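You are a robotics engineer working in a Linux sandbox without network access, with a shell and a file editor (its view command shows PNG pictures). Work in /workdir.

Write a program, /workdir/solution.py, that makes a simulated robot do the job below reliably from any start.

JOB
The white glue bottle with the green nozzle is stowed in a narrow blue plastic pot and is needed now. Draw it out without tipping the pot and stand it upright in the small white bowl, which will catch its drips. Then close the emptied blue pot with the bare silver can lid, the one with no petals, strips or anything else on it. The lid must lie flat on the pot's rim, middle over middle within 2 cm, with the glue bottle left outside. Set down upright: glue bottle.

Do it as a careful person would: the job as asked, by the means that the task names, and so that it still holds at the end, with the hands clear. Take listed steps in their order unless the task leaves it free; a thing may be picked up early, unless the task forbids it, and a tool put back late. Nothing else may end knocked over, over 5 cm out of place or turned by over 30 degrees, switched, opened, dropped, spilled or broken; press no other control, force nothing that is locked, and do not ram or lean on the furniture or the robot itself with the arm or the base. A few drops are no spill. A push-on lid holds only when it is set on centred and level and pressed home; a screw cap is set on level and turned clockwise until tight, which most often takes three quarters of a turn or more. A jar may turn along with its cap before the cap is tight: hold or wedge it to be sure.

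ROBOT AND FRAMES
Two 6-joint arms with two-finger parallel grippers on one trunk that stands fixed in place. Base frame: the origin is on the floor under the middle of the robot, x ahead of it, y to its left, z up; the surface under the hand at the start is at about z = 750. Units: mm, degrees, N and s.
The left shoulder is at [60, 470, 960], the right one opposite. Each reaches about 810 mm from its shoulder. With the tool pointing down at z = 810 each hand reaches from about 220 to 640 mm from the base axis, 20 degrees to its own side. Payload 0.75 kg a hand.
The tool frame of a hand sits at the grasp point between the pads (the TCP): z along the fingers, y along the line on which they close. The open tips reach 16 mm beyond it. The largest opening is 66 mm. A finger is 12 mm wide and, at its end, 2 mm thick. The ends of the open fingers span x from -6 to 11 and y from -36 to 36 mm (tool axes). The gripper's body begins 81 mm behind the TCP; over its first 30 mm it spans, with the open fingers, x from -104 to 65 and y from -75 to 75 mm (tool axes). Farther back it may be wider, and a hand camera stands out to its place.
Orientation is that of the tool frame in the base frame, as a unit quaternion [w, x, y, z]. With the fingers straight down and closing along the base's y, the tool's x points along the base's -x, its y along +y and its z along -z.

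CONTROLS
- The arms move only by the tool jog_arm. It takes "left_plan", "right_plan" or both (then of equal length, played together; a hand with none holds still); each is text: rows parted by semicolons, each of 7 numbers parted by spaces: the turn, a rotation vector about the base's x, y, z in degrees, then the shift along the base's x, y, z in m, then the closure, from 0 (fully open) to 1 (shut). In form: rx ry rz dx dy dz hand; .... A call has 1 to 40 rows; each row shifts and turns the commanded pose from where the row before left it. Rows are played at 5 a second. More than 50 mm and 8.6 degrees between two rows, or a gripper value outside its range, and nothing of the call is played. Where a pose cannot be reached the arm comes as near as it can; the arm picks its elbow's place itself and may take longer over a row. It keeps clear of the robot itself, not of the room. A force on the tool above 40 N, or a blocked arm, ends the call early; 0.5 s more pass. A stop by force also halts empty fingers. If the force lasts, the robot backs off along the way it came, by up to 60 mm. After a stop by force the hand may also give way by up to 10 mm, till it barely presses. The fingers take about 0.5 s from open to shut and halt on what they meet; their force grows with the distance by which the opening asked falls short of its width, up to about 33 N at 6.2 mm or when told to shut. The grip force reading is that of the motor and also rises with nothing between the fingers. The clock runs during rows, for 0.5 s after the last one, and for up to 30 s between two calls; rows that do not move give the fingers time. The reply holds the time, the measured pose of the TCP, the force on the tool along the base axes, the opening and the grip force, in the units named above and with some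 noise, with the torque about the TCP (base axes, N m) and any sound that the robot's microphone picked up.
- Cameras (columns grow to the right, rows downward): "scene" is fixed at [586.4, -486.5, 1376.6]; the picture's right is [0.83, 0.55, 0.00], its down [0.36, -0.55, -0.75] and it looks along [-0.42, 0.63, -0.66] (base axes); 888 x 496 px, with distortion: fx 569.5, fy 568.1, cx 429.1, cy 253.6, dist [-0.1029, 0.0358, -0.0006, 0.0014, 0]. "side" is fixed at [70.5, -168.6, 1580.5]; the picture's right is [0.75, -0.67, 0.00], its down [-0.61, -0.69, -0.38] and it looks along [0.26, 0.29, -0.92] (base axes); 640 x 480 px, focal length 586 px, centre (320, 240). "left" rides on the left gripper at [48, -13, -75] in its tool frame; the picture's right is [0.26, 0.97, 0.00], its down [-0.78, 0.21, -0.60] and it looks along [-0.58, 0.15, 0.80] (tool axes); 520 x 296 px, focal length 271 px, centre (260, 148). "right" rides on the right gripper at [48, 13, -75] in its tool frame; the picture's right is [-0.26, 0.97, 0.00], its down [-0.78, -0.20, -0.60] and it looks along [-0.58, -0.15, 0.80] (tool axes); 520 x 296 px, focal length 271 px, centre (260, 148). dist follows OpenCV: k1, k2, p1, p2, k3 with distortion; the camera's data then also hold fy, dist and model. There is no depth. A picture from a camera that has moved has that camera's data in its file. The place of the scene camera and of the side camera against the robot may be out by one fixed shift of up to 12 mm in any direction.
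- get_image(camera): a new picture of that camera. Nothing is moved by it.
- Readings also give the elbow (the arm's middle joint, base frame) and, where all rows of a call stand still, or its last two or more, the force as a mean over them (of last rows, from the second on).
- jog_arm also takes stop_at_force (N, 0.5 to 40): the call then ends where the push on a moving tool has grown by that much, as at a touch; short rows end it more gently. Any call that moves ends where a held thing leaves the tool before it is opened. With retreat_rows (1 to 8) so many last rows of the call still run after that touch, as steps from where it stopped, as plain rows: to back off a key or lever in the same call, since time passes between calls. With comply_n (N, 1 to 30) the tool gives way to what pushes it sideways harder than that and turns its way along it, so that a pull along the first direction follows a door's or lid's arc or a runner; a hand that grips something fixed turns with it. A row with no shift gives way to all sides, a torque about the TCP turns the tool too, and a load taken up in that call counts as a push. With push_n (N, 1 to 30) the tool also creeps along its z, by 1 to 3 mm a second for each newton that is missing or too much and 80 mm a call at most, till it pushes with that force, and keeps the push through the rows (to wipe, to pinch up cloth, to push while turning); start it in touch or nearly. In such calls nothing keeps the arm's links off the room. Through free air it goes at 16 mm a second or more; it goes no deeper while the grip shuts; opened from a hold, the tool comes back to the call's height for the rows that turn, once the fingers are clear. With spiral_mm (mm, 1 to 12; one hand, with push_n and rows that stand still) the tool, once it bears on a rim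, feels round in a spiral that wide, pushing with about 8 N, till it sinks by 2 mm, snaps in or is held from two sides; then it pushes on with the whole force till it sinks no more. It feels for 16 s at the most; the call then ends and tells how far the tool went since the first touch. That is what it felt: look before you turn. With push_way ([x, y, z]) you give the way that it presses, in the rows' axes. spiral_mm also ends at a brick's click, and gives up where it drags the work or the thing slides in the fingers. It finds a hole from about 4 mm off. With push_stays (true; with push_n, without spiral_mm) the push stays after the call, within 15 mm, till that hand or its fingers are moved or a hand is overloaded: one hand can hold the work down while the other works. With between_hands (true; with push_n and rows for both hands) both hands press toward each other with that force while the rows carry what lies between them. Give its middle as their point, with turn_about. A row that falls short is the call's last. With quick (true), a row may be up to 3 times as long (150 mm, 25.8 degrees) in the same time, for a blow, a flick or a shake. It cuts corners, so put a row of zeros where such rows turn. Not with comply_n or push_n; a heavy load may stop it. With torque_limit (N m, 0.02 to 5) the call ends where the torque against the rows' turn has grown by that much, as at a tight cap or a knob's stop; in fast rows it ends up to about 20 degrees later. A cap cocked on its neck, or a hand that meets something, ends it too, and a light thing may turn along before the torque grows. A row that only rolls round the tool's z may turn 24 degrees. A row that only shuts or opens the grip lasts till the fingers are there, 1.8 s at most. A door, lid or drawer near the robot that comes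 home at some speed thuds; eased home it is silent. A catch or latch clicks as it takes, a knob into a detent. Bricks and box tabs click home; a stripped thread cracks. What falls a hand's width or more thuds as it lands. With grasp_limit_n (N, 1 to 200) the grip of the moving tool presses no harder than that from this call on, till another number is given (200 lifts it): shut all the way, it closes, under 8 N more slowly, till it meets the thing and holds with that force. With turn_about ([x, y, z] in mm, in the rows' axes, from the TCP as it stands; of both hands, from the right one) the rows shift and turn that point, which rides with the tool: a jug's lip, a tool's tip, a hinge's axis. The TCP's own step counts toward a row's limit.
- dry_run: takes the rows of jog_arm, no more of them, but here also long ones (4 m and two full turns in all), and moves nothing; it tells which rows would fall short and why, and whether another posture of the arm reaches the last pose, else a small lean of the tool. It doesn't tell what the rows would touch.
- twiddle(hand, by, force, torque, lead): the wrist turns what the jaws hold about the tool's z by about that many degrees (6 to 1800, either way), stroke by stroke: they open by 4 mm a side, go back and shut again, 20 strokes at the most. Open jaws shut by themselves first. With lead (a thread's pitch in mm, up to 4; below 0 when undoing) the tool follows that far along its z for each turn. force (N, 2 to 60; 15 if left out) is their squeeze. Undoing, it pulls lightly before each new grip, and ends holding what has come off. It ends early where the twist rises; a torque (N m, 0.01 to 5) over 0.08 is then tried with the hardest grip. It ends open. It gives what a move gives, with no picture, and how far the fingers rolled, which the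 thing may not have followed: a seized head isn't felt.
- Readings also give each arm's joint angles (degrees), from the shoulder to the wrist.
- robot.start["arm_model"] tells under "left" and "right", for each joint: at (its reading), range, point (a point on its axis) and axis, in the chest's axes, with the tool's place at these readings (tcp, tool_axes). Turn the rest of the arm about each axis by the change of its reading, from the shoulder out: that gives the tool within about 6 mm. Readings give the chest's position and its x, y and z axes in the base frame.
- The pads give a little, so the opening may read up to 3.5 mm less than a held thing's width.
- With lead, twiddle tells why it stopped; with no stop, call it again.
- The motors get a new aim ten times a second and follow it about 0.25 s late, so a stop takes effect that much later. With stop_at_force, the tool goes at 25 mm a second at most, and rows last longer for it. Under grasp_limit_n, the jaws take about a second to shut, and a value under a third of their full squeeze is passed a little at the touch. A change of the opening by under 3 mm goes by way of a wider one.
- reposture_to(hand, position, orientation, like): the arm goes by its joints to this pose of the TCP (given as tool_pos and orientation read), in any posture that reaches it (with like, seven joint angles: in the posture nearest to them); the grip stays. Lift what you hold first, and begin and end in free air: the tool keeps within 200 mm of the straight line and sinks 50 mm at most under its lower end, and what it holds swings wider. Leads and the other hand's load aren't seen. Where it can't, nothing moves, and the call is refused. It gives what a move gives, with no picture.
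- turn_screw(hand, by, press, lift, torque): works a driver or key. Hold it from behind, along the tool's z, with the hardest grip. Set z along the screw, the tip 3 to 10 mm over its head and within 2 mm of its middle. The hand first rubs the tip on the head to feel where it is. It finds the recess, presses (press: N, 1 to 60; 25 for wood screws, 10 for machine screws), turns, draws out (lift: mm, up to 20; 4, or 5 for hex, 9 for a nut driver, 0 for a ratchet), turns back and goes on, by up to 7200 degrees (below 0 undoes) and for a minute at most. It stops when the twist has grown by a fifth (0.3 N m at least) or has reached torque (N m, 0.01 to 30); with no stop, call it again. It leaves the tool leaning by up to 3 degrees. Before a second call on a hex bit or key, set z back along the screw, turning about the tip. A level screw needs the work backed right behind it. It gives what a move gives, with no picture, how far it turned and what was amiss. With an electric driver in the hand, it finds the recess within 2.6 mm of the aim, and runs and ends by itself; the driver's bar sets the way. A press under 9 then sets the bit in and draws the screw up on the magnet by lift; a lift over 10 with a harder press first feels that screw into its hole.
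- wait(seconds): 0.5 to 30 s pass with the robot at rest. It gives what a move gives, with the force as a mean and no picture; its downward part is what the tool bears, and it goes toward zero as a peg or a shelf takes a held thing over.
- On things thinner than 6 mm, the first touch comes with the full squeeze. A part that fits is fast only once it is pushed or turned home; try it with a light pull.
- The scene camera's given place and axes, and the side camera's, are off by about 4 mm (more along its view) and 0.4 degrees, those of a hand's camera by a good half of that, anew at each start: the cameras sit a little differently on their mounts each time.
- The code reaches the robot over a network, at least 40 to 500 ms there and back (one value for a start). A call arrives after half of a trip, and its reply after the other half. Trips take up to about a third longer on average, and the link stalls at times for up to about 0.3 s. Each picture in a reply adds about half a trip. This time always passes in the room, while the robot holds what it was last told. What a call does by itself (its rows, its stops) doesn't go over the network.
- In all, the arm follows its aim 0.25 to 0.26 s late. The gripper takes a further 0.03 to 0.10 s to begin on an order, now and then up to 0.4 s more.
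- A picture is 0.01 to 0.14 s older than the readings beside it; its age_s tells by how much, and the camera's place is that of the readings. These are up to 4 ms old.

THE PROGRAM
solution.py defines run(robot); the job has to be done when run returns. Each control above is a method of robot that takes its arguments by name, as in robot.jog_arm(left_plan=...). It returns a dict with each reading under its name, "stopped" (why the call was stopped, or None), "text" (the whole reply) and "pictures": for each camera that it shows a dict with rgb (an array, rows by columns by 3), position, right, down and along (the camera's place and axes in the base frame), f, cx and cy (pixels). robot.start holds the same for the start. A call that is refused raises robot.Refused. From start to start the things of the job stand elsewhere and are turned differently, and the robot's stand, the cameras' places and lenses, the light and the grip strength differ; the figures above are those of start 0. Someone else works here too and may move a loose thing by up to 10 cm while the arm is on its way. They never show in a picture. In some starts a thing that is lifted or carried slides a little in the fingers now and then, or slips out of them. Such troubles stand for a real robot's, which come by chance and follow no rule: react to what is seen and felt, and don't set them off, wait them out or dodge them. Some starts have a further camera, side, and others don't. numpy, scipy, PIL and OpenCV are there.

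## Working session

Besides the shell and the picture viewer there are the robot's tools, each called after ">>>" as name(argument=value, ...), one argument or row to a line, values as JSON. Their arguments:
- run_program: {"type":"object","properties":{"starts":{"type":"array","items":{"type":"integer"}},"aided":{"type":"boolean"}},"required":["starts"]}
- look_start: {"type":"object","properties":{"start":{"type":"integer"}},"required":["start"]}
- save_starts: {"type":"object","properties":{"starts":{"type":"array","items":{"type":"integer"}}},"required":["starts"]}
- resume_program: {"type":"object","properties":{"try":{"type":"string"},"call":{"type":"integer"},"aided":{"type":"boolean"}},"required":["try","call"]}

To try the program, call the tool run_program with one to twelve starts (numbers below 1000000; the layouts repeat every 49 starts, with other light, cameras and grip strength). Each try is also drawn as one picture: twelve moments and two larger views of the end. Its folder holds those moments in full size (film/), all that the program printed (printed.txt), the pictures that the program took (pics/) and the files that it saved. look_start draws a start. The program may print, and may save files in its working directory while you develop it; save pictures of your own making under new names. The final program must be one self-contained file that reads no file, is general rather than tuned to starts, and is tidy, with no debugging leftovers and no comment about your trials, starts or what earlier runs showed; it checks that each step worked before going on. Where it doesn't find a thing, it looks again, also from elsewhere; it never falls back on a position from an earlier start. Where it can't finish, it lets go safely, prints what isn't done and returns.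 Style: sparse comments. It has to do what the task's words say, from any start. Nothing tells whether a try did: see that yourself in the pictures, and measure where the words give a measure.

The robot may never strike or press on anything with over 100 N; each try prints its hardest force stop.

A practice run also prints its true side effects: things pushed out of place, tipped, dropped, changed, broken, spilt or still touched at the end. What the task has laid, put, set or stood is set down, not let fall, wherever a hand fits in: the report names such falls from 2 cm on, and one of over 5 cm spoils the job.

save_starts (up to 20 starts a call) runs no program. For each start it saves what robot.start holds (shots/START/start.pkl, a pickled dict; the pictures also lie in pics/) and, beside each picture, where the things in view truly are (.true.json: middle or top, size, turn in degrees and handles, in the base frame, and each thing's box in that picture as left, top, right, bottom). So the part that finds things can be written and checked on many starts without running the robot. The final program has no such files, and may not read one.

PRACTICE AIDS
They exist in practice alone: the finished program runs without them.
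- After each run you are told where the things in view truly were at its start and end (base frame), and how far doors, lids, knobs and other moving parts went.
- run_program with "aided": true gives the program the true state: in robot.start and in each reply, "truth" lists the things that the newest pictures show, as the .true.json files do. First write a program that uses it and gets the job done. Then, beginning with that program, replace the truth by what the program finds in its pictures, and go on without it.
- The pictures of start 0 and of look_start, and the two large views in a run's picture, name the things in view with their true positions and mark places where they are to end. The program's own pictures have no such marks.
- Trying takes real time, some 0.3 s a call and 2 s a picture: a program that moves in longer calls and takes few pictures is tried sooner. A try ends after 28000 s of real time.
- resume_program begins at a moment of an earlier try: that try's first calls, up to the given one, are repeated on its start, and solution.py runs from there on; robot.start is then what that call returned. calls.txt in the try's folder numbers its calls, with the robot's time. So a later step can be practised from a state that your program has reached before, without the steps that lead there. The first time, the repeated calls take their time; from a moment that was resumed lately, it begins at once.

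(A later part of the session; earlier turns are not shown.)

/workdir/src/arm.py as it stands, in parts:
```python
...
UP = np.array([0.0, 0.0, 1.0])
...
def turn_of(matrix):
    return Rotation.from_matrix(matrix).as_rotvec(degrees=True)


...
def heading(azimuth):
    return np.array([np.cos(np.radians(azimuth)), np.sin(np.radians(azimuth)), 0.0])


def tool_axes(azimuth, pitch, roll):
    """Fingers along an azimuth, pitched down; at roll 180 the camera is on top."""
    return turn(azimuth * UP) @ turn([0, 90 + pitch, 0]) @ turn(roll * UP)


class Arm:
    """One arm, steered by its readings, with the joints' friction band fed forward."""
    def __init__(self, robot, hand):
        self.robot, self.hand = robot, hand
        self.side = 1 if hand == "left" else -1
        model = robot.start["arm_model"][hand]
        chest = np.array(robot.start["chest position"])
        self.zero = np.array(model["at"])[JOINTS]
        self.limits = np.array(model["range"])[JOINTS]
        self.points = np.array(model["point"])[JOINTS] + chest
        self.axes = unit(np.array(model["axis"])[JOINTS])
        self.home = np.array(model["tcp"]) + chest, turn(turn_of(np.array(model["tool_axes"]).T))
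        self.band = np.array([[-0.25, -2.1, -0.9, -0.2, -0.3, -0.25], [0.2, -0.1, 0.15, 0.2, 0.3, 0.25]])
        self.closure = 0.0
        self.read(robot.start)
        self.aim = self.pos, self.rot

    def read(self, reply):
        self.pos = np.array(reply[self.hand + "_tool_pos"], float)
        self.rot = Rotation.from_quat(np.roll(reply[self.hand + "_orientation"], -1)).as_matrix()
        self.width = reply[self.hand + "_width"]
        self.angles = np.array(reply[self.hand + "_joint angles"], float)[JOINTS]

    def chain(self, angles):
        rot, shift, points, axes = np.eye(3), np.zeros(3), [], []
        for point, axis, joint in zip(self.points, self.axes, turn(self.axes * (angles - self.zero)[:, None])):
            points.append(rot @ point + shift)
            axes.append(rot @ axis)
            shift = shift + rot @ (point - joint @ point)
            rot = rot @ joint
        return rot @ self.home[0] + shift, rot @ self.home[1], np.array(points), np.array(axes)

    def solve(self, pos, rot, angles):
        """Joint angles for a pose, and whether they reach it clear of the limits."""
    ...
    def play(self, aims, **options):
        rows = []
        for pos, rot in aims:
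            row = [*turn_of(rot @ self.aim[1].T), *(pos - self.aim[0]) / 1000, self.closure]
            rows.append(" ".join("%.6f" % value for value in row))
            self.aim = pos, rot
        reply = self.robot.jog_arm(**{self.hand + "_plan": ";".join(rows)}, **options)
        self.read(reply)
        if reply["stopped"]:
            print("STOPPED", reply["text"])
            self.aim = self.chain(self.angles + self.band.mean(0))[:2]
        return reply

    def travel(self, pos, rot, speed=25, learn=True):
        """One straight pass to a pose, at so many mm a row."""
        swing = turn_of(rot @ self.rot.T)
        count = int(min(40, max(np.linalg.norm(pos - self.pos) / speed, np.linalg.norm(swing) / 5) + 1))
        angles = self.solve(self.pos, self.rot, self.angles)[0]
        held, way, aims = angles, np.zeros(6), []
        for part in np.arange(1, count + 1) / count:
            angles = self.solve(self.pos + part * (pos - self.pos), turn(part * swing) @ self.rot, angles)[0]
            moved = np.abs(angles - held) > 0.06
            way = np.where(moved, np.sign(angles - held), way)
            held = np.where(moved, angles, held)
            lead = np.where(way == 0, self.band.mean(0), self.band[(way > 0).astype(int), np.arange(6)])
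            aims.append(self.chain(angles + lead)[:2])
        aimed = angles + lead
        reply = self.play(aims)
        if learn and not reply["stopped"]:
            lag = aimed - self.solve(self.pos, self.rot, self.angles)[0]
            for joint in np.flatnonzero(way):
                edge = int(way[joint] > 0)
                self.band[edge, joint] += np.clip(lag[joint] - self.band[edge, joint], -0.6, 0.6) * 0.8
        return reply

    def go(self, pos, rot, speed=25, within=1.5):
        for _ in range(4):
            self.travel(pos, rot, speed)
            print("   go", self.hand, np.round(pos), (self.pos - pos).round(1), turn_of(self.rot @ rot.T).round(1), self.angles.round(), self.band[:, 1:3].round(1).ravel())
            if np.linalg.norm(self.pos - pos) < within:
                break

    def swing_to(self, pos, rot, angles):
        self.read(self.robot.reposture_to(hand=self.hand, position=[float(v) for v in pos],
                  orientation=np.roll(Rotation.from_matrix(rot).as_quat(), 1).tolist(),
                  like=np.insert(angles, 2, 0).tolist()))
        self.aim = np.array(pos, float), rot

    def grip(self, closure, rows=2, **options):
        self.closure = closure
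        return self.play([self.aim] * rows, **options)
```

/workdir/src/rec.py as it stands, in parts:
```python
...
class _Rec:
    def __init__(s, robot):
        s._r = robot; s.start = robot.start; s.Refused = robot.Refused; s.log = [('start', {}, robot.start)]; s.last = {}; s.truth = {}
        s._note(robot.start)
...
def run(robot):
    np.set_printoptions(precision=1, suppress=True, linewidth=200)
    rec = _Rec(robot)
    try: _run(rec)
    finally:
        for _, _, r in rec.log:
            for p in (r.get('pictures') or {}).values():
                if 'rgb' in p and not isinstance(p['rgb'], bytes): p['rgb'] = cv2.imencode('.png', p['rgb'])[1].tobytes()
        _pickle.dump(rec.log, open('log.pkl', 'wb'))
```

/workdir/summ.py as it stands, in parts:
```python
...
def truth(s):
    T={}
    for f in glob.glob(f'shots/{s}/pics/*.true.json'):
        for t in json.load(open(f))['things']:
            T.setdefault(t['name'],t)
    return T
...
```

View /workdir/v/a.png

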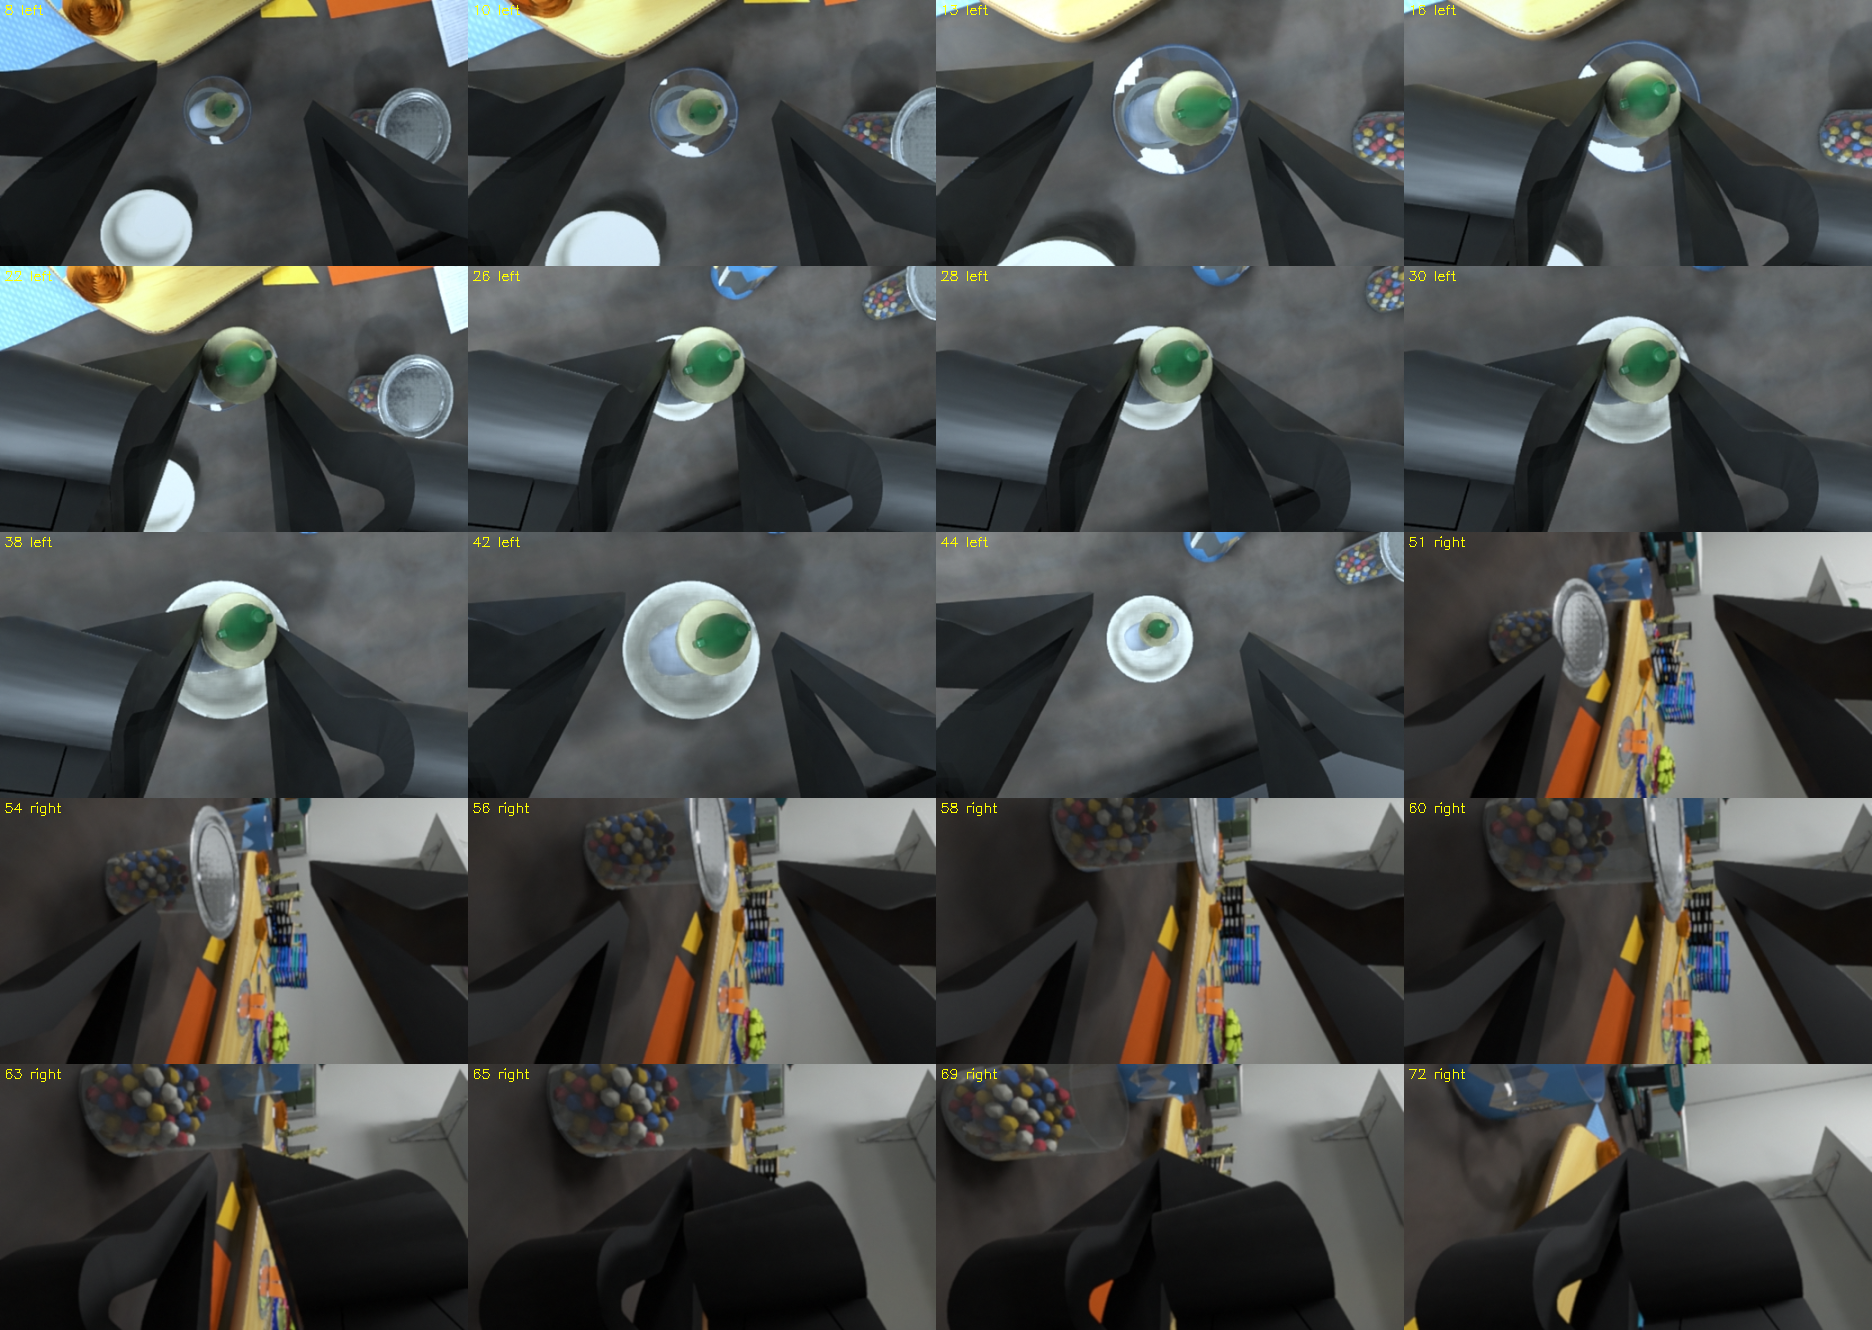

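View /workdir/v/b.png

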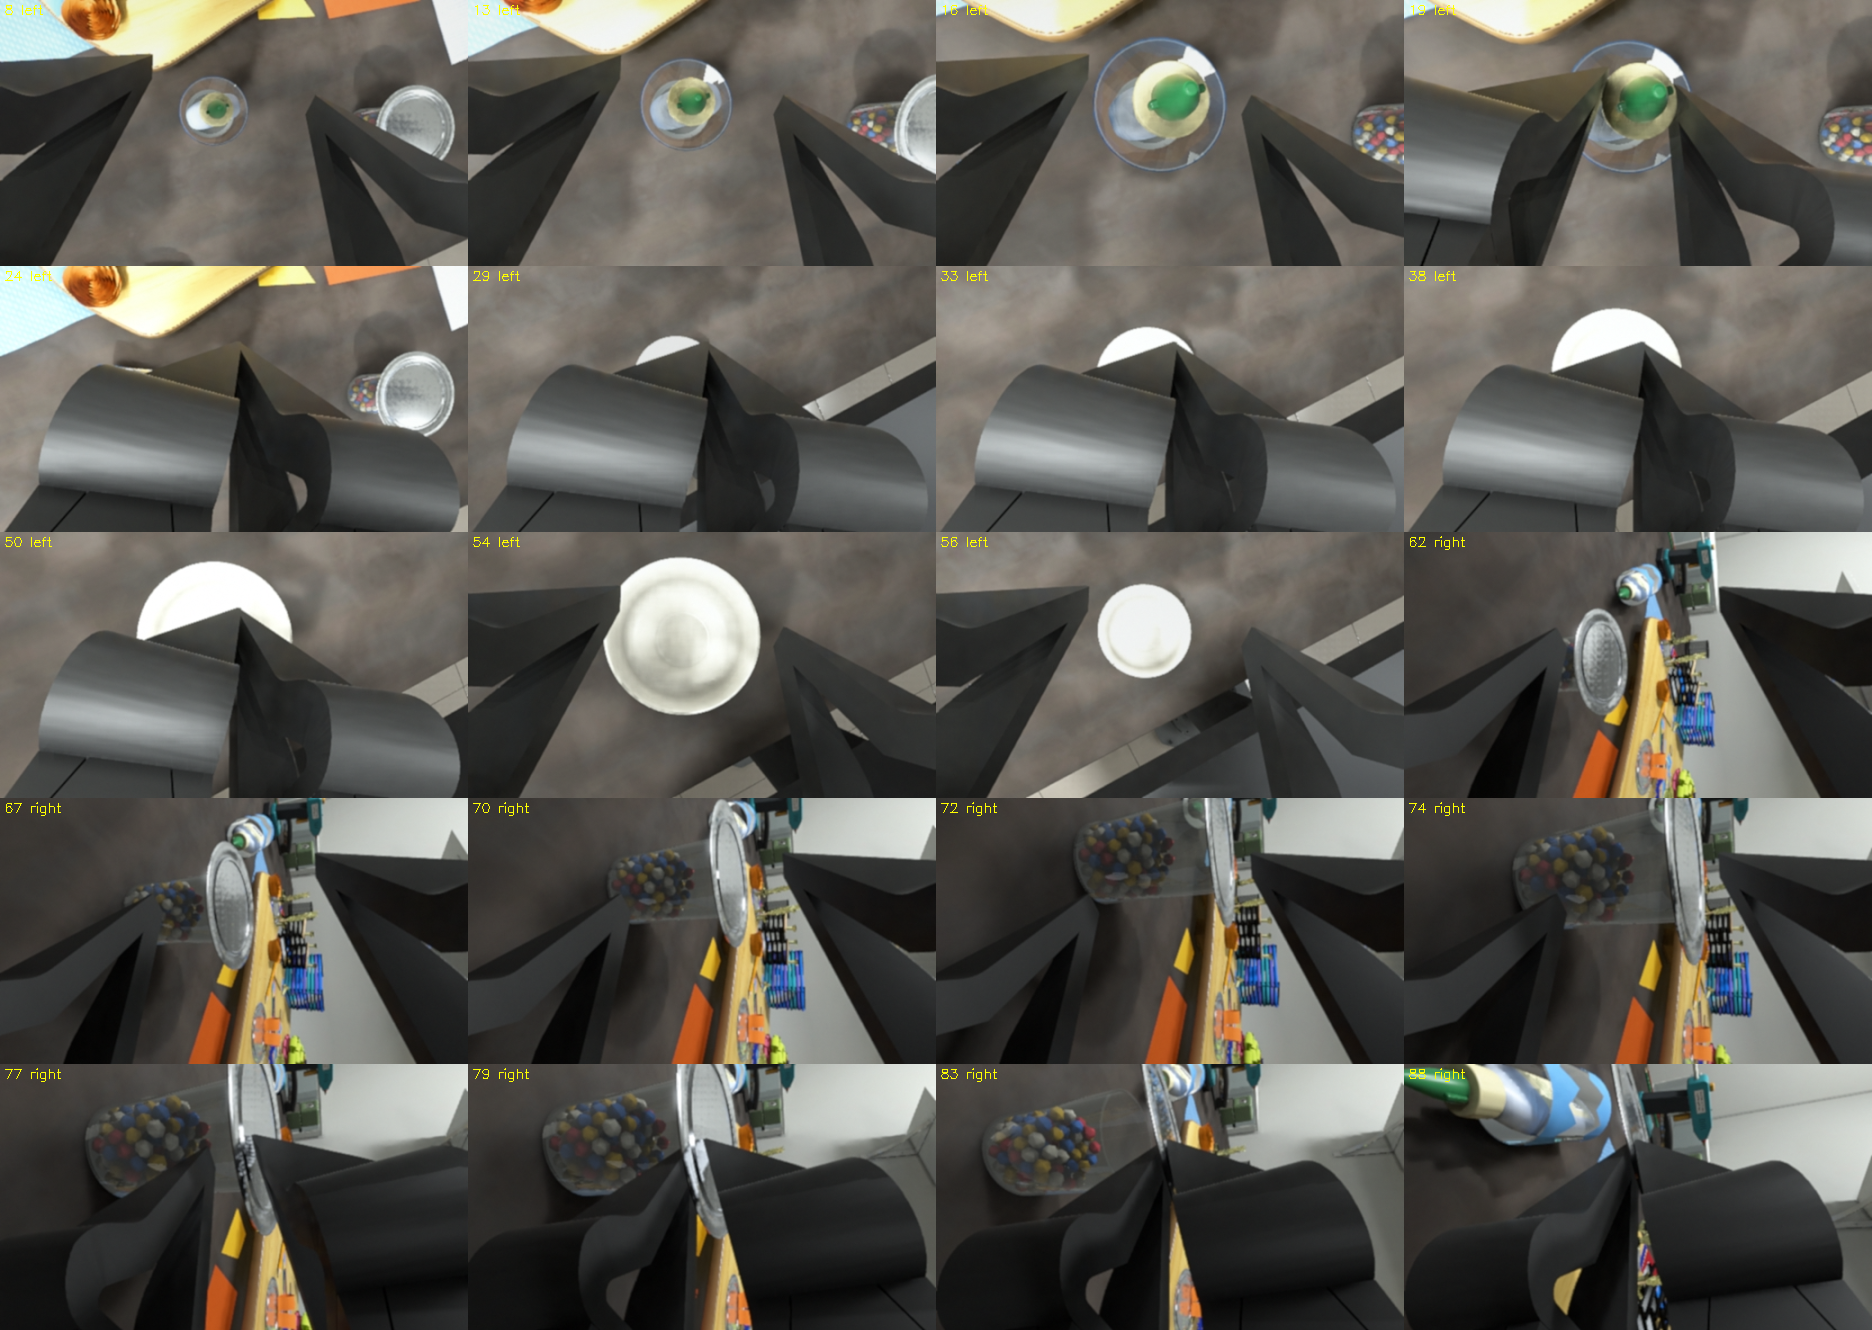

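```bash
cd /workdir && python3 - <<'E'
s=open('src/arm.py').read()
s=s.replace('''            print("STOPPED", reply["text"])
            self.aim = self.chain(self.angles + self.band.mean(0))[:2]
''','''            self.aim = self.pos, self.rot
''')
s=s.replace('''            print("   go", self.hand, np.round(pos), (self.pos - pos).round(1), turn_of(self.rot @ rot.T).round(1), self.angles.round(), self.band[:, 1:3].round(1).ravel())
''','')
s=s.replace('''            self.travel(pos, rot, speed)
''','''            if self.travel(pos, rot, speed)["stopped"]:
                return False
''').replace('''                break

    def swing_to''','''                break
        return True

    def swing_to''')
s=s.replace('''        aimed = angles + lead
''','''        aimed, before = angles + lead, self.angles
''').replace('''            for joint in np.flatnonzero(way):
''','''            self.notes.append((self.angles, before, way, lag, self.closure))
            for joint in np.flatnonzero(way * (self.angles - before) > 0.15):
''').replace('''        self.closure = 0.0
''','''        self.closure = 0.0
        self.notes = robot.notes.setdefault(hand, [])
''')
open('src/arm.py','w').write(s)
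r=open('src/rec.py').read()
r=r.replace("s.truth = {}","s.truth = {}; s.notes = {}")
r=r.replace("            return r\n","            if r.get('stopped'): print('      STOP', len(s.log) - 1, r['stopped'])\n            return r\n")
r=r.replace("        _pickle.dump(rec.log, open('log.pkl', 'wb'))","        _pickle.dump(rec.log, open('log.pkl', 'wb')); _pickle.dump(rec.notes, open('notes.pkl', 'wb'))")
open('src/rec.py','w').write(r)
E
cat > src/job1.py <<'E'


def run(robot):
    L, R = Arm(robot, 'left'), Arm(robot, 'right')
    def pic(tag, *cams):
        for c in cams: robot.get_image(camera=c)['tag'] = tag
    T = lambda n: np.array(robot.truth[n]['centre'], float)
    def az0(a, p): return np.degrees(np.arctan2(p[1] - a.points[1][1], p[0] - 60))
    R.go(np.array([330., -380, 1050]), tool_axes(20, 90, 0), 40, 20)
    p = np.array([400., 60, 1040]); rot = tool_axes(-35, 55, 180)
    L.swing_to(p, rot, L.solve(p, rot, np.array([46, 30, 60, -14, 53, -150.]))[0])
    pic('survey', 'scene', 'left')
    PAD = np.array([2.5, 0, 8])
    for attempt in range(3):
        c = T('glue bottle collar')
        if robot.truth['glue bottle']['tilt'] > 25: print('TIPPED'); return
        rot = tool_axes(az0(L, c) + 15, 55, 180)
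        for h in (110, 50, 0):
            c = T('glue bottle collar')
            L.go(c + h * UP - rot @ PAD, rot, 12); pic('bottle%d' % h, 'left')
        L.grip(0.4, 1); L.grip(1, 3); w = L.width
        ok = L.go(c + 112 * UP - rot @ PAD, rot, 4); print('width', w, L.width); pic('lifted', 'left')
        if ok and L.width > 20: break
        L.grip(0, 2); L.go(c + 112 * UP - rot @ PAD, rot, 15); pic('lost', 'left', 'scene')
    b = T('bowl'); az = az0(L, b) + 15; rot = tool_axes(az, 55, 180); b[2] = 868
    L.go(b + 112 * UP - rot @ PAD + 90 * heading(az + 90) - 60 * heading(az), rot, 18, 8); pic('bowlside', 'left')
    for h in (112, 50, 15):
        b = T('bowl'); b[2] = 868
        L.go(b + h * UP - rot @ PAD, rot, 18); pic('bowl%d' % h, 'left')
    print('width', L.width)
    p = L.pos.copy()
    for k in range(1, 12):
        L.travel(p - 3 * k * UP, rot, learn=False)
        if L.pos[2] - (p[2] - 3 * k) > 4: break
    L.grip(0.5, 2); L.grip(0, 2)
    L.go(L.pos + 110 * UP - 20 * rot[:, 2], rot, 15, 10); pic('stood', 'left')
    def watch():
        pot = T('plastic pot'); pot[2] = 842; az = az0(L, pot)
        rot = tool_axes(az + 8, 30, 180)
        L.go(pot - 175 * heading(az) + 215 * UP - rot @ np.array([48, -13, -75]), rot, 30, 8)
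    watch(); pic('watch', 'left', 'scene')
    lid = T('bare can lid'); az = 75; rot = tool_axes(az, 8, 90); d = heading(az); left = heading(az + 90)
    g = lid - 47 * d + 12 * UP
    p = g - 70 * d + 70 * left + 90 * UP
    R.swing_to(p, rot, R.solve(p, rot, np.array([10, 33, 125, -80, -79, 100.]))[0])
    for k, (back, side, up) in enumerate([(70, 70, 90), (50, 50, 45), (40, 40, 15), (0, 0, 0)]):
        g = T('bare can lid') - 47 * d + 12 * UP
        if k == 3: R.go(g - 30 * d, rot, 10)
        R.go(g - back * d + side * left + up * UP, rot, 12); pic('lid%d' % k, 'right')
    R.grip(0.5, 1); R.grip(0.8, 2); R.grip(1, 3); w = R.width; pic('pinch', 'right')
    R.go(g + 45 * UP, rot, 5); print('width', w, R.width); pic('lidup', 'right', 'scene')
    az = 90; rot = tool_axes(az, 5, 90); d = heading(az); left = heading(az + 90)
    for back, h in ((70, 45), (0, 30), (0, 12)):
        pot = T('plastic pot'); pot[2] = 843; g = pot - 50 * d + 12 * UP
        R.go(g + h * UP - back * d, rot, 12); pic('over%d' % h, 'left')
    pic('over', 'right')
    p = R.pos.copy()
    for k in range(1, 12):
        R.travel(p - 3 * k * UP, rot, learn=False)
        if R.pos[2] - (p[2] - 3 * k) > 3: break
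    pic('down', 'left')
    R.grip(0.8, 2); R.grip(0.5, 2)
    R.go(R.pos - 50 * d, rot, 10, 5); R.go(R.pos + 80 * UP, rot, 20, 20); pic('end', 'left', 'scene')
E
cat src/arm.py src/job1.py src/rec.py > solution.py
```

```text
(no output)
```

>>> run_program(
  starts=[2,4,5,6,7,8,9,10,11,12,13,14],
  aided=true,
)

```text
start 2: the program ran to its end; ended at 214 s after 156 calls; force stops 0; side effects: glue bottle tipped; bead bowl tipped; bead bowl was pushed out of place; paper pot was pushed out of place; picture: runs/009_start2/film.png
truly, at the start (base frame, mm): glue bottle middle [470.0, -10.0, 812.0], turned -90.0 degrees; bead bowl top [247.0, 5.0, 757.0], turned -54.0 degrees; bare can lid middle [380.0, -210.0, 836.0], turned -90.0 degrees; plastic pot middle [470.0, -10.0, 796.0], turned -90.0 degrees; glue nozzle middle [470.0, -10.0, 883.0], turned to 180.0 degrees (shut 0.0, open 180.0); glue bottle collar middle [470.0, -10.0, 865.0], turned -90.0 degrees; bead jar middle [380.0, -210.0, 792.0], turned -90.0 degrees; bowl middle [247.0, 5.0, 769.0], turned -54.0 degrees; paper rose middle [601.0, 70.0, 802.0], turned -90.0 degrees; hot glue stick middle [531.0, 338.0, 884.0], slid to 0.0 (shut 0.0, open 44.0); paper scrap middle [624.0, 100.0, 790.0]; glue gun switch middle [570.0, 345.0, 907.0], slid to 0.0 (shut 0.0, open 12.0); paper scrap middle [642.0, 75.0, 790.0]; tassel stand middle [672.0, 67.0, 838.0], turned -90.0 degrees; paper sheet middle [583.0, -149.0, 750.0]; paper rose middle [666.0, -54.0, 801.0], turned -90.0 degrees
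truly, at the end (base frame, mm): glue bottle middle [324.0, 49.0, 767.0], turned -53.0 degrees; bead bowl top [254.0, 7.0, 786.0], turned -59.0 degrees; bare can lid middle [499.0, -7.0, 843.0], turned -75.0 degrees; plastic pot middle [497.0, -3.0, 796.0], turned -35.0 degrees; paper sheet middle [583.0, -149.0, 750.0]; bead jar middle [380.0, -210.0, 792.0], turned -90.0 degrees; glue nozzle middle [381.0, 91.0, 763.0], turned to 179.8 degrees (shut 0.0, open 180.0); glue bottle collar middle [367.0, 80.0, 764.0], turned -53.0 degrees; paper rose middle [666.0, -54.0, 801.0], turned -90.0 degrees; paper rose middle [601.0, 70.0, 802.0], turned -90.0 degrees; can lid with two petals middle [660.0, -219.0, 791.0], turned -90.0 degrees; pencil middle [697.0, -90.0, 793.0], turned 68.0 degrees; paper petal middle [694.0, -194.0, 801.0]; bowl middle [263.0, 13.0, 790.0], turned -59.0 degrees; tassel stand middle [672.0, 67.0, 838.0], turned -90.0 degrees; paper scrap middle [722.0, -123.0, 790.0]
truly, parts that move: glue nozzle turns from 0 (shut) to 180 (open) degrees: 180 at the start, 179.8 to 180 on the way, 179.8 at the end; hot glue stick slides from 0 (shut) to 44 (open) mm: 0 at the start, 0 to 0 on the way, 0 at the end; glue gun switch slides from 0 (shut) to 12 (open) mm: 0 at the start, 0 to 0 on the way, 0 at the end
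 3 yaw -61.0
      TRUE 82 glue bottle [262.0, 13.0, 878.0] tilt 3 yaw -61.0
      TRUE 83 glue bottle [262.0, 15.0, 870.0] tilt 2 yaw -62.0
      TRUE 85 glue bottle [262.0, 19.0, 835.0] tilt 2 yaw -61.0
      TRUE 86 glue bottle [262.0, 17.0, 834.0] tilt 2 yaw -61.0
width 26.6
      TRUE 90 glue bottle [262.0, 19.0, 831.0] tilt 2 yaw -61.0
      TRUE 91 glue bottle [261.0, 19.0, 827.0] tilt 2 yaw -61.0
      TRUE 92 glue bottle [263.0, 17.0, 826.0] tilt 2 yaw -61.0
      TRUE 93 glue bottle [263.0, 17.0, 823.0] tilt 2 yaw -61.0
      TRUE 94 glue bottle [263.0, 17.0, 820.0] tilt 2 yaw -61.0
      TRUE 94 bowl [249.0, 7.0, 771.0] tilt 7 yaw -54.0
      TRUE 95 bowl [252.0, 8.0, 774.0] tilt 15 yaw -54.0
      TRUE 96 glue bottle [265.0, 15.0, 819.0] tilt 2 yaw -61.0
      TRUE 97 glue bottle [261.0, 11.0, 816.0] tilt 13 yaw -64.0
      TRUE 97 bowl [247.0, 5.0, 769.0] tilt 0 yaw -54.0
      TRUE 98 glue bottle [271.0, 15.0, 814.0] tilt 23 yaw -63.0
      TRUE 99 glue bottle [324.0, 49.0, 767.0] tilt 93 yaw -53.0
      TRUE 99 bowl [263.0, 13.0, 790.0] tilt 70 yaw -59.0
      TRUE 119 bare can lid [380.0, -210.0, 837.0] tilt 3 yaw -90.0
      TRUE 120 bare can lid [380.0, -209.0, 840.0] tilt 8 yaw -90.0
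      TRUE 122 bare can lid [379.0, -209.0, 882.0] tilt 9 yaw -90.0
      TRUE 123 bare can lid [377.0, -208.0, 883.0] tilt 9 yaw -89.0
      TRUE 125 bare can lid [381.0, -209.0, 884.0] tilt 9 yaw -90.0
width 0.9 0.9
      TRUE 128 bare can lid [495.0, -78.0, 891.0] tilt 6 yaw -75.0
      TRUE 129 bare can lid [497.0, -78.0, 890.0] tilt 6 yaw -75.0
      TRUE 130 bare can lid [499.0, -76.0, 893.0] tilt 6 yaw -75.0
      TRUE 132 bare can lid [496.0, -77.0, 890.0] tilt 6 yaw -75.0
      TRUE 133 bare can lid [497.0, -9.0, 873.0] tilt 6 yaw -75.0
      TRUE 134 bare can lid [499.0, -8.0, 874.0] tilt 6 yaw -75.0
      TRUE 135 bare can lid [496.0, -10.0, 870.0] tilt 7 yaw -75.0
      TRUE 136 bare can lid [498.0, -9.0, 874.0] tilt 6 yaw -75.0
      TRUE 138 bare can lid [497.0, -9.0, 857.0] tilt 6 yaw -75.0
      TRUE 139 bare can lid [499.0, -8.0, 860.0] tilt 6 yaw -75.0
      TRUE 142 bare can lid [500.0, -7.0, 858.0] tilt 6 yaw -75.0
      TRUE 143 bare can lid [499.0, -7.0, 852.0] tilt 6 yaw -75.0
      TRUE 145 bare can lid [499.0, -7.0, 847.0] tilt 6 yaw -76.0
      TRUE 147 bare can lid [500.0, -7.0, 845.0] tilt 5 yaw -76.0
      TRUE 150 bare can lid [499.0, -7.0, 843.0] tilt 0 yaw -75.0
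      TRUE 150 plastic pot [497.0, -3.0, 796.0] tilt 0 yaw -35.0

start 4: the program ran to its end; ended at 130 s after 109 calls; force stops 0; side effects: glue bottle tipped; glue bottle was dropped, not set down; picture: runs/009_start4/film.png
truly, at the start (base frame, mm): glue bottle middle [520.0, 90.0, 812.0], turned -90.0 degrees; bead bowl top [303.0, 103.0, 757.0], turned 98.0 degrees; bare can lid middle [430.0, -110.0, 836.0], turned -90.0 degrees; plastic pot middle [520.0, 90.0, 796.0], turned -90.0 degrees; glue nozzle middle [520.0, 90.0, 883.0], turned to 180.0 degrees (shut 0.0, open 180.0); glue bottle collar middle [520.0, 90.0, 865.0], turned -90.0 degrees; bowl middle [303.0, 103.0, 769.0], turned 98.0 degrees; bead jar middle [430.0, -110.0, 792.0], turned -90.0 degrees; hot glue stick middle [581.0, 438.0, 884.0], slid to 0.0 (shut 0.0, open 44.0); paper rose middle [651.0, 170.0, 802.0], turned -90.0 degrees; paper scrap middle [674.0, 200.0, 790.0]; paper scrap middle [692.0, 175.0, 790.0]; tassel stand middle [722.0, 167.0, 838.0], turned -90.0 degrees; glue gun middle [671.0, 454.0, 838.0], turned 10.0 degrees; wiping cloth middle [699.0, 253.0, 751.0]; glue gun trigger middle [666.0, 453.0, 849.0], slid to -0.0 (shut 0.0, open 10.0)
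truly, at the end (base frame, mm): glue bottle middle [453.0, 305.0, 764.0], turned 149.0 degrees; bead bowl top [303.0, 103.0, 757.0], turned 98.0 degrees; bare can lid middle [515.0, 94.0, 843.0], turned -72.0 degrees; plastic pot middle [520.0, 93.0, 796.0], turned -89.0 degrees; bead jar middle [430.0, -110.0, 792.0], turned -90.0 degrees; paper sheet middle [633.0, -49.0, 750.0]; bowl middle [303.0, 103.0, 769.0], turned 98.0 degrees; paper rose middle [716.0, 46.0, 801.0], turned -90.0 degrees; paper rose middle [651.0, 170.0, 802.0], turned -90.0 degrees; can lid with two petals middle [710.0, -119.0, 791.0], turned -90.0 degrees; pencil middle [747.0, 10.0, 793.0], turned 68.0 degrees; glue bottle collar middle [480.0, 350.0, 764.0], turned 149.0 degrees; paper petal middle [744.0, -94.0, 801.0]; glue nozzle middle [490.0, 366.0, 764.0], turned to 180.0 degrees (shut 0.0, open 180.0); tassel stand middle [722.0, 167.0, 838.0], turned -90.0 degrees; paper scrap middle [692.0, 175.0, 790.0]
truly, parts that move: glue nozzle turns from 0 (shut) to 180 (open) degrees: 180 at the start, 180 to 180 on the way, 180 at the end; hot glue stick slides from 0 (shut) to 44 (open) mm: 0 at the start, 0 to 0 on the way, 0 at the end; glue gun trigger slides from 0 (shut) to 10 (open) mm: -0 at the start, -0 to -0 on the way, -0 at the end
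      TRUE 0 glue bottle [520.0, 90.0, 812.0] tilt 0 yaw -90.0
      TRUE 0 bare can lid [430.0, -110.0, 836.0] tilt 0 yaw -90.0
      TRUE 0 plastic pot [520.0, 90.0, 796.0] tilt 0 yaw -90.0
      TRUE 0 bowl [303.0, 103.0, 769.0] tilt 0 yaw 98.0
      TRUE 0 bead jar [430.0, -110.0, 792.0] tilt 0 yaw -90.0
      TRUE 16 glue bottle [518.0, 92.0, 917.0] tilt 2 yaw -95.0
      TRUE 16 plastic pot [520.0, 93.0, 796.0] tilt 0 yaw -89.0
      TRUE 17 glue bottle [519.0, 91.0, 920.0] tilt 2 yaw -94.0
      TRUE 18 glue bottle [518.0, 92.0, 924.0] tilt 1 yaw -95.0
width 26.7 26.3
      TRUE 20 glue bottle [453.0, 305.0, 764.0] tilt 90 yaw 149.0
      SOUND 20 ['heard: thud']
      STOP 20 stopped in row 13 (left hand): the held thing left the tool; the commanded pose is now the measured one
width 0.0
      TRUE 69 bare can lid [431.0, -110.0, 838.0] tilt 5 yaw -89.0
      TRUE 70 bare can lid [432.0, -109.0, 842.0] tilt 13 yaw -88.0
      TRUE 71 bare can lid [434.0, -107.0, 851.0] tilt 8 yaw -89.0
      TRUE 73 bare can lid [430.0, -109.0, 887.0] tilt 9 yaw -89.0
      TRUE 74 bare can lid [428.0, -108.0, 890.0] tilt 9 yaw -88.0
      TRUE 75 bare can lid [429.0, -108.0, 892.0] tilt 8 yaw -88.0
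      TRUE 76 bare can lid [431.0, -108.0, 893.0] tilt 8 yaw -89.0
width 0.6 0.6
      TRUE 79 bare can lid [514.0, 22.0, 893.0] tilt 8 yaw -73.0
      TRUE 80 bare can lid [515.0, 24.0, 895.0] tilt 7 yaw -73.0
      TRUE 84 bare can lid [512.0, 93.0, 875.0] tilt 8 yaw -72.0
      TRUE 85 bare can lid [514.0, 94.0, 877.0] tilt 7 yaw -73.0
      TRUE 89 bare can lid [514.0, 93.0, 858.0] tilt 7 yaw -73.0
      TRUE 90 bare can lid [515.0, 94.0, 860.0] tilt 7 yaw -73.0
      TRUE 95 bare can lid [515.0, 94.0, 858.0] tilt 7 yaw -73.0
      TRUE 96 bare can lid [515.0, 94.0, 853.0] tilt 7 yaw -73.0
      TRUE 97 bare can lid [515.0, 93.0, 850.0] tilt 7 yaw -73.0
      TRUE 98 bare can lid [515.0, 93.0, 847.0] tilt 7 yaw -73.0
      TRUE 101 bare can lid [516.0, 94.0, 845.0] tilt 5 yaw -73.0
      TRUE 103 bare can lid [515.0, 94.0, 843.0] tilt 0 yaw -72.0

start 5: the program ran to its end; ended at 153 s after 123 calls; force stops 0; side effects: none; picture: runs/009_start5/film.png
truly, at the start (base frame, mm): glue bottle middle [470.0, 40.0, 812.0], turned -90.0 degrees; bead bowl top [385.0, 208.0, 757.0], turned 171.0 degrees; bare can lid middle [380.0, -160.0, 836.0], turned -90.0 degrees; plastic pot middle [470.0, 40.0, 796.0], turned -90.0 degrees; glue nozzle middle [470.0, 40.0, 883.0], turned to 180.0 degrees (shut 0.0, open 180.0); glue bottle collar middle [470.0, 40.0, 865.0], turned -90.0 degrees; bowl middle [385.0, 208.0, 769.0], turned 171.0 degrees; bead jar middle [380.0, -160.0, 792.0], turned -90.0 degrees; hot glue stick middle [531.0, 388.0, 884.0], slid to 0.0 (shut 0.0, open 44.0); paper rose middle [601.0, 120.0, 802.0], turned -90.0 degrees; glue gun switch middle [571.0, 395.0, 907.0], slid to 0.0 (shut 0.0, open 12.0); paper scrap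 middle [624.0, 150.0, 790.0]; paper scrap middle [642.0, 125.0, 790.0]; tassel stand middle [672.0, 117.0, 838.0], turned -90.0 degrees; glue gun middle [621.0, 404.0, 838.0], turned 10.0 degrees; paper sheet middle [583.0, -99.0, 750.0]
truly, at the end (base frame, mm): glue bottle middle [386.0, 209.0, 815.0], turned -81.0 degrees; bead bowl top [385.0, 208.0, 757.0], turned 170.0 degrees; bare can lid middle [457.0, 2.0, 843.0], turned -72.0 degrees; plastic pot middle [459.0, 15.0, 796.0], turned -90.0 degrees; glue nozzle middle [386.0, 209.0, 886.0], turned to 180.0 degrees (shut 0.0, open 180.0); glue bottle collar middle [386.0, 209.0, 868.0], turned -81.0 degrees; bead jar middle [380.0, -160.0, 792.0], turned -90.0 degrees; bowl middle [385.0, 208.0, 769.0], turned 170.0 degrees; paper sheet middle [583.0, -99.0, 750.0]; paper rose middle [666.0, -4.0, 801.0], turned -90.0 degrees; can lid with two petals middle [659.0, -169.0, 791.0], turned -90.0 degrees; paper rose middle [601.0, 120.0, 802.0], turned -90.0 degrees; paper petal middle [694.0, -144.0, 801.0]; paper sheet middle [570.0, -270.0, 751.0]; pencil middle [697.0, -40.0, 793.0], turned 68.0 degrees; paper petal middle [703.0, -166.0, 802.0]
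truly, parts that move: glue nozzle turns from 0 (shut) to 180 (open) degrees: 180 at the start, 180 to 180 on the way, 180 at the end; hot glue stick slides from 0 (shut) to 44 (open) mm: 0 at the start, 0 to 0 on the way, 0 at the end; glue gun switch slides from 0 (shut) to 12 (open) mm: 0 at the start, 0 to 0 on the way, 0 at the end
9.0, 14.0, 796.0] tilt 0 yaw -93.0
      STOP 20 stopped in row 21 (left hand): the held thing left the tool; the commanded pose is now the measured one
width 26.4 0.0
      TRUE 42 glue bottle [461.0, 15.0, 813.0] tilt 3 yaw -92.0
      TRUE 43 glue bottle [459.0, 13.0, 921.0] tilt 3 yaw -93.0
      TRUE 44 glue bottle [459.0, 12.0, 928.0] tilt 3 yaw -93.0
      TRUE 45 glue bottle [458.0, 12.0, 922.0] tilt 3 yaw -93.0
      TRUE 46 glue bottle [459.0, 12.0, 924.0] tilt 3 yaw -93.0
width 26.1 26.1
      TRUE 48 glue bottle [369.0, 310.0, 945.0] tilt 4 yaw -82.0
      TRUE 49 glue bottle [365.0, 313.0, 936.0] tilt 3 yaw -82.0
      TRUE 51 glue bottle [383.0, 210.0, 928.0] tilt 3 yaw -82.0
      TRUE 54 glue bottle [383.0, 213.0, 864.0] tilt 2 yaw -81.0
      TRUE 56 glue bottle [385.0, 211.0, 864.0] tilt 2 yaw -81.0
      TRUE 58 glue bottle [385.0, 211.0, 831.0] tilt 3 yaw -81.0
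      TRUE 59 glue bottle [386.0, 214.0, 829.0] tilt 2 yaw -81.0
      TRUE 60 glue bottle [388.0, 212.0, 836.0] tilt 2 yaw -81.0
      TRUE 61 glue bottle [387.0, 212.0, 832.0] tilt 2 yaw -81.0
width 26.0
      TRUE 63 glue bottle [387.0, 212.0, 829.0] tilt 2 yaw -80.0
      TRUE 64 glue bottle [385.0, 212.0, 825.0] tilt 2 yaw -81.0
      TRUE 65 glue bottle [385.0, 213.0, 821.0] tilt 3 yaw -81.0
      TRUE 66 glue bottle [386.0, 212.0, 819.0] tilt 2 yaw -81.0
      TRUE 67 glue bottle [386.0, 212.0, 816.0] tilt 2 yaw -81.0
      TRUE 70 glue bottle [387.0, 210.0, 815.0] tilt 1 yaw -81.0
      TRUE 94 bare can lid [381.0, -159.0, 839.0] tilt 8 yaw -90.0
      TRUE 95 bare can lid [381.0, -158.0, 845.0] tilt 7 yaw -90.0
      TRUE 97 bare can lid [382.0, -160.0, 890.0] tilt 7 yaw -90.0
      TRUE 98 bare can lid [380.0, -160.0, 891.0] tilt 7 yaw -90.0
width 0.6 0.6
      TRUE 102 bare can lid [458.0, -57.0, 897.0] tilt 4 yaw -75.0
      TRUE 103 bare can lid [457.0, -55.0, 898.0] tilt 5 yaw -74.0
      TRUE 107 bare can lid [457.0, 14.0, 883.0] tilt 5 yaw -74.0
      TRUE 108 bare can lid [456.0, 14.0, 881.0] tilt 5 yaw -74.0
      TRUE 109 bare can lid [457.0, 15.0, 884.0] tilt 5 yaw -74.0
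      TRUE 111 bare can lid [458.0, 13.0, 866.0] tilt 5 yaw -74.0
      TRUE 114 bare can lid [460.0, 13.0, 866.0] tilt 4 yaw -75.0
      TRUE 115 bare can lid [459.0, 15.0, 864.0] tilt 4 yaw -75.0
      TRUE 117 bare can lid [459.0, 14.0, 851.0] tilt 14 yaw -74.0
      TRUE 118 bare can lid [458.0, 14.0, 846.0] tilt 6 yaw -75.0
      TRUE 119 bare can lid [457.0, 2.0, 843.0] tilt 0 yaw -72.0

start 6: the program ran to its end; ended at 136 s after 102 calls; force stops 0; side effects: none; picture: runs/009_start6/film.png
truly, at the start (base frame, mm): glue bottle middle [520.0, 40.0, 812.0], turned -90.0 degrees; bead bowl top [377.0, -26.0, 757.0], turned -108.0 degrees; bare can lid middle [430.0, -160.0, 836.0], turned -90.0 degrees; plastic pot middle [520.0, 40.0, 796.0], turned -90.0 degrees; glue nozzle middle [520.0, 40.0, 883.0], turned to 180.0 degrees (shut 0.0, open 180.0); glue bottle collar middle [520.0, 40.0, 865.0], turned -90.0 degrees; bowl middle [377.0, -26.0, 769.0], turned -108.0 degrees; bead jar middle [430.0, -160.0, 792.0], turned -90.0 degrees; paper rose middle [651.0, 120.0, 802.0], turned -90.0 degrees; hot glue stick middle [581.0, 388.0, 884.0], slid to 0.0 (shut 0.0, open 44.0); paper scrap middle [674.0, 150.0, 790.0]; glue gun switch middle [621.0, 395.0, 907.0], slid to 0.0 (shut 0.0, open 12.0); paper scrap middle [692.0, 125.0, 790.0]; tassel stand middle [722.0, 117.0, 838.0], turned -90.0 degrees; paper sheet middle [633.0, -99.0, 750.0]; paper rose middle [716.0, -4.0, 801.0], turned -90.0 degrees
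truly, at the end (base frame, mm): glue bottle middle [378.0, -30.0, 815.0], turned -104.0 degrees; bead bowl top [377.0, -26.0, 757.0], turned -108.0 degrees; bare can lid middle [521.0, 39.0, 843.0], turned -75.0 degrees; plastic pot middle [520.0, 40.0, 796.0], turned -91.0 degrees; glue nozzle middle [378.0, -30.0, 886.0], turned to 180.0 degrees (shut 0.0, open 180.0); glue bottle collar middle [378.0, -30.0, 868.0], turned -104.0 degrees; bead jar middle [430.0, -160.0, 792.0], turned -90.0 degrees; paper sheet middle [633.0, -99.0, 750.0]; bowl middle [377.0, -26.0, 769.0], turned -108.0 degrees; paper rose middle [716.0, -4.0, 801.0], turned -90.0 degrees; paper rose middle [651.0, 120.0, 802.0], turned -90.0 degrees; can lid with two petals middle [709.0, -169.0, 791.0], turned -90.0 degrees; pencil middle [747.0, -40.0, 793.0], turned 68.0 degrees; paper petal middle [744.0, -144.0, 801.0]; tassel stand middle [722.0, 117.0, 838.0], turned -90.0 degrees; paper petal middle [753.0, -166.0, 802.0]
truly, parts that move: glue nozzle turns from 0 (shut) to 180 (open) degrees: 180 at the start, 180 to 180 on the way, 180 at the end; hot glue stick slides from 0 (shut) to 44 (open) mm: 0 at the start, 0 to 0 on the way, 0 at the end; glue gun switch slides from 0 (shut) to 12 (open) mm: 0 at the start, 0 to 0 on the way, 0 at the end
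ue bottle [520.0, 40.0, 812.0] tilt 0 yaw -90.0
      TRUE 0 bare can lid [430.0, -160.0, 836.0] tilt 0 yaw -90.0
      TRUE 0 plastic pot [520.0, 40.0, 796.0] tilt 0 yaw -90.0
      TRUE 0 bowl [377.0, -26.0, 769.0] tilt 0 yaw -108.0
      TRUE 0 bead jar [430.0, -160.0, 792.0] tilt 0 yaw -90.0
      TRUE 20 glue bottle [519.0, 39.0, 914.0] tilt 1 yaw -90.0
      TRUE 21 glue bottle [519.0, 39.0, 919.0] tilt 1 yaw -90.0
      TRUE 22 glue bottle [519.0, 39.0, 923.0] tilt 0 yaw -90.0
      TRUE 23 glue bottle [520.0, 39.0, 926.0] tilt 0 yaw -90.0
width 26.5 26.5
      TRUE 25 glue bottle [396.0, 79.0, 936.0] tilt 1 yaw -104.0
      TRUE 26 glue bottle [394.0, 80.0, 927.0] tilt 0 yaw -104.0
      TRUE 28 glue bottle [378.0, -25.0, 923.0] tilt 0 yaw -105.0
      TRUE 29 glue bottle [378.0, -27.0, 925.0] tilt 0 yaw -104.0
      TRUE 31 glue bottle [376.0, -27.0, 925.0] tilt 0 yaw -104.0
      TRUE 33 glue bottle [374.0, -27.0, 863.0] tilt 0 yaw -104.0
      TRUE 34 glue bottle [376.0, -27.0, 863.0] tilt 0 yaw -104.0
      TRUE 38 glue bottle [375.0, -27.0, 830.0] tilt 0 yaw -105.0
width 26.5
      TRUE 40 glue bottle [375.0, -27.0, 826.0] tilt 0 yaw -104.0
      TRUE 41 glue bottle [374.0, -28.0, 823.0] tilt 0 yaw -104.0
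      TRUE 42 glue bottle [375.0, -28.0, 821.0] tilt 0 yaw -104.0
      TRUE 43 glue bottle [375.0, -28.0, 817.0] tilt 0 yaw -104.0
      TRUE 45 glue bottle [377.0, -29.0, 815.0] tilt 1 yaw -104.0
      TRUE 69 bare can lid [430.0, -160.0, 837.0] tilt 3 yaw -90.0
      TRUE 70 bare can lid [430.0, -159.0, 839.0] tilt 8 yaw -90.0
      TRUE 72 bare can lid [427.0, -160.0, 880.0] tilt 9 yaw -90.0
      TRUE 73 bare can lid [429.0, -160.0, 884.0] tilt 8 yaw -90.0
width 0.5 0.5
      TRUE 76 bare can lid [517.0, -33.0, 892.0] tilt 5 yaw -75.0
      TRUE 77 bare can lid [520.0, -31.0, 894.0] tilt 5 yaw -75.0
      TRUE 79 bare can lid [518.0, 37.0, 875.0] tilt 6 yaw -75.0
      TRUE 80 bare can lid [521.0, 37.0, 875.0] tilt 6 yaw -76.0
      TRUE 81 bare can lid [518.0, 38.0, 877.0] tilt 5 yaw -75.0
      TRUE 84 bare can lid [518.0, 38.0, 860.0] tilt 6 yaw -75.0
      TRUE 85 bare can lid [521.0, 38.0, 860.0] tilt 5 yaw -75.0
      TRUE 89 bare can lid [519.0, 38.0, 853.0] tilt 5 yaw -75.0
      TRUE 90 bare can lid [519.0, 38.0, 850.0] tilt 5 yaw -75.0
      TRUE 91 bare can lid [519.0, 38.0, 847.0] tilt 5 yaw -75.0
      TRUE 93 bare can lid [520.0, 39.0, 845.0] tilt 5 yaw -75.0
      TRUE 96 bare can lid [521.0, 39.0, 843.0] tilt 0 yaw -75.0

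start 7: the program ran to its end; ended at 105 s after 106 calls; force stops 0; side effects: none; picture: runs/009_start7/film.png
truly, at the start (base frame, mm): glue bottle middle [470.0, -10.0, 812.0], turned -90.0 degrees; bead bowl top [262.0, -92.0, 757.0], turned -100.0 degrees; bare can lid middle [380.0, -210.0, 836.0], turned -90.0 degrees; plastic pot middle [470.0, -10.0, 796.0], turned -90.0 degrees; bead jar middle [380.0, -210.0, 792.0], turned -90.0 degrees; glue nozzle middle [470.0, -10.0, 883.0], turned to 180.0 degrees (shut 0.0, open 180.0); glue bottle collar middle [470.0, -10.0, 865.0], turned -90.0 degrees; paper sheet middle [570.0, -320.0, 751.0]; bowl middle [262.0, -92.0, 769.0], turned -100.0 degrees; can lid with two petals middle [660.0, -219.0, 791.0], turned -90.0 degrees; ruler middle [685.0, -304.0, 791.0], turned -121.0 degrees; paper sheet middle [583.0, -149.0, 750.0]; paper strip middle [707.0, -329.0, 792.0]; paper petal middle [703.0, -216.0, 802.0]; paper petal middle [694.0, -194.0, 801.0]; paper strip middle [730.0, -364.0, 792.0]
truly, at the end (base frame, mm): glue bottle middle [259.0, -96.0, 815.0], turned -107.0 degrees; bead bowl top [262.0, -93.0, 757.0], turned -100.0 degrees; bare can lid middle [471.0, -13.0, 843.0], turned -76.0 degrees; plastic pot middle [470.0, -10.0, 796.0], turned -90.0 degrees; bead jar middle [380.0, -210.0, 792.0], turned -90.0 degrees; paper sheet middle [583.0, -149.0, 750.0]; glue nozzle middle [259.0, -96.0, 886.0], turned to 180.0 degrees (shut 0.0, open 180.0); glue bottle collar middle [259.0, -96.0, 868.0], turned -107.0 degrees; paper rose middle [666.0, -54.0, 801.0], turned -90.0 degrees; paper rose middle [601.0, 70.0, 802.0], turned -90.0 degrees; can lid with two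 petals middle [660.0, -219.0, 791.0], turned -90.0 degrees; bowl middle [262.0, -93.0, 769.0], turned -100.0 degrees; pencil middle [697.0, -90.0, 793.0], turned 68.0 degrees; paper petal middle [694.0, -194.0, 801.0]; tassel stand middle [672.0, 67.0, 838.0], turned -90.0 degrees; paper petal middle [703.0, -216.0, 802.0]
truly, parts that move: glue nozzle turns from 0 (shut) to 180 (open) degrees: 180 at the start, 180 to 180 on the way, 180 at the end; hot glue stick slides from 0 (shut) to 44 (open) mm: 0 at the start, 0 to 0 on the way, 0 at the end
, -10.0, 812.0] tilt 0 yaw -90.0
      TRUE 0 bare can lid [380.0, -210.0, 836.0] tilt 0 yaw -90.0
      TRUE 0 plastic pot [470.0, -10.0, 796.0] tilt 0 yaw -90.0
      TRUE 0 bead jar [380.0, -210.0, 792.0] tilt 0 yaw -90.0
      TRUE 0 bowl [262.0, -92.0, 769.0] tilt 0 yaw -100.0
      TRUE 22 glue bottle [469.0, -12.0, 916.0] tilt 1 yaw -90.0
      TRUE 23 glue bottle [471.0, -12.0, 923.0] tilt 0 yaw -90.0
      TRUE 24 glue bottle [470.0, -13.0, 927.0] tilt 1 yaw -90.0
width 26.7 26.4
      TRUE 26 glue bottle [301.0, 4.0, 938.0] tilt 1 yaw -111.0
      TRUE 28 glue bottle [261.0, -93.0, 924.0] tilt 1 yaw -111.0
      TRUE 29 glue bottle [261.0, -95.0, 926.0] tilt 1 yaw -111.0
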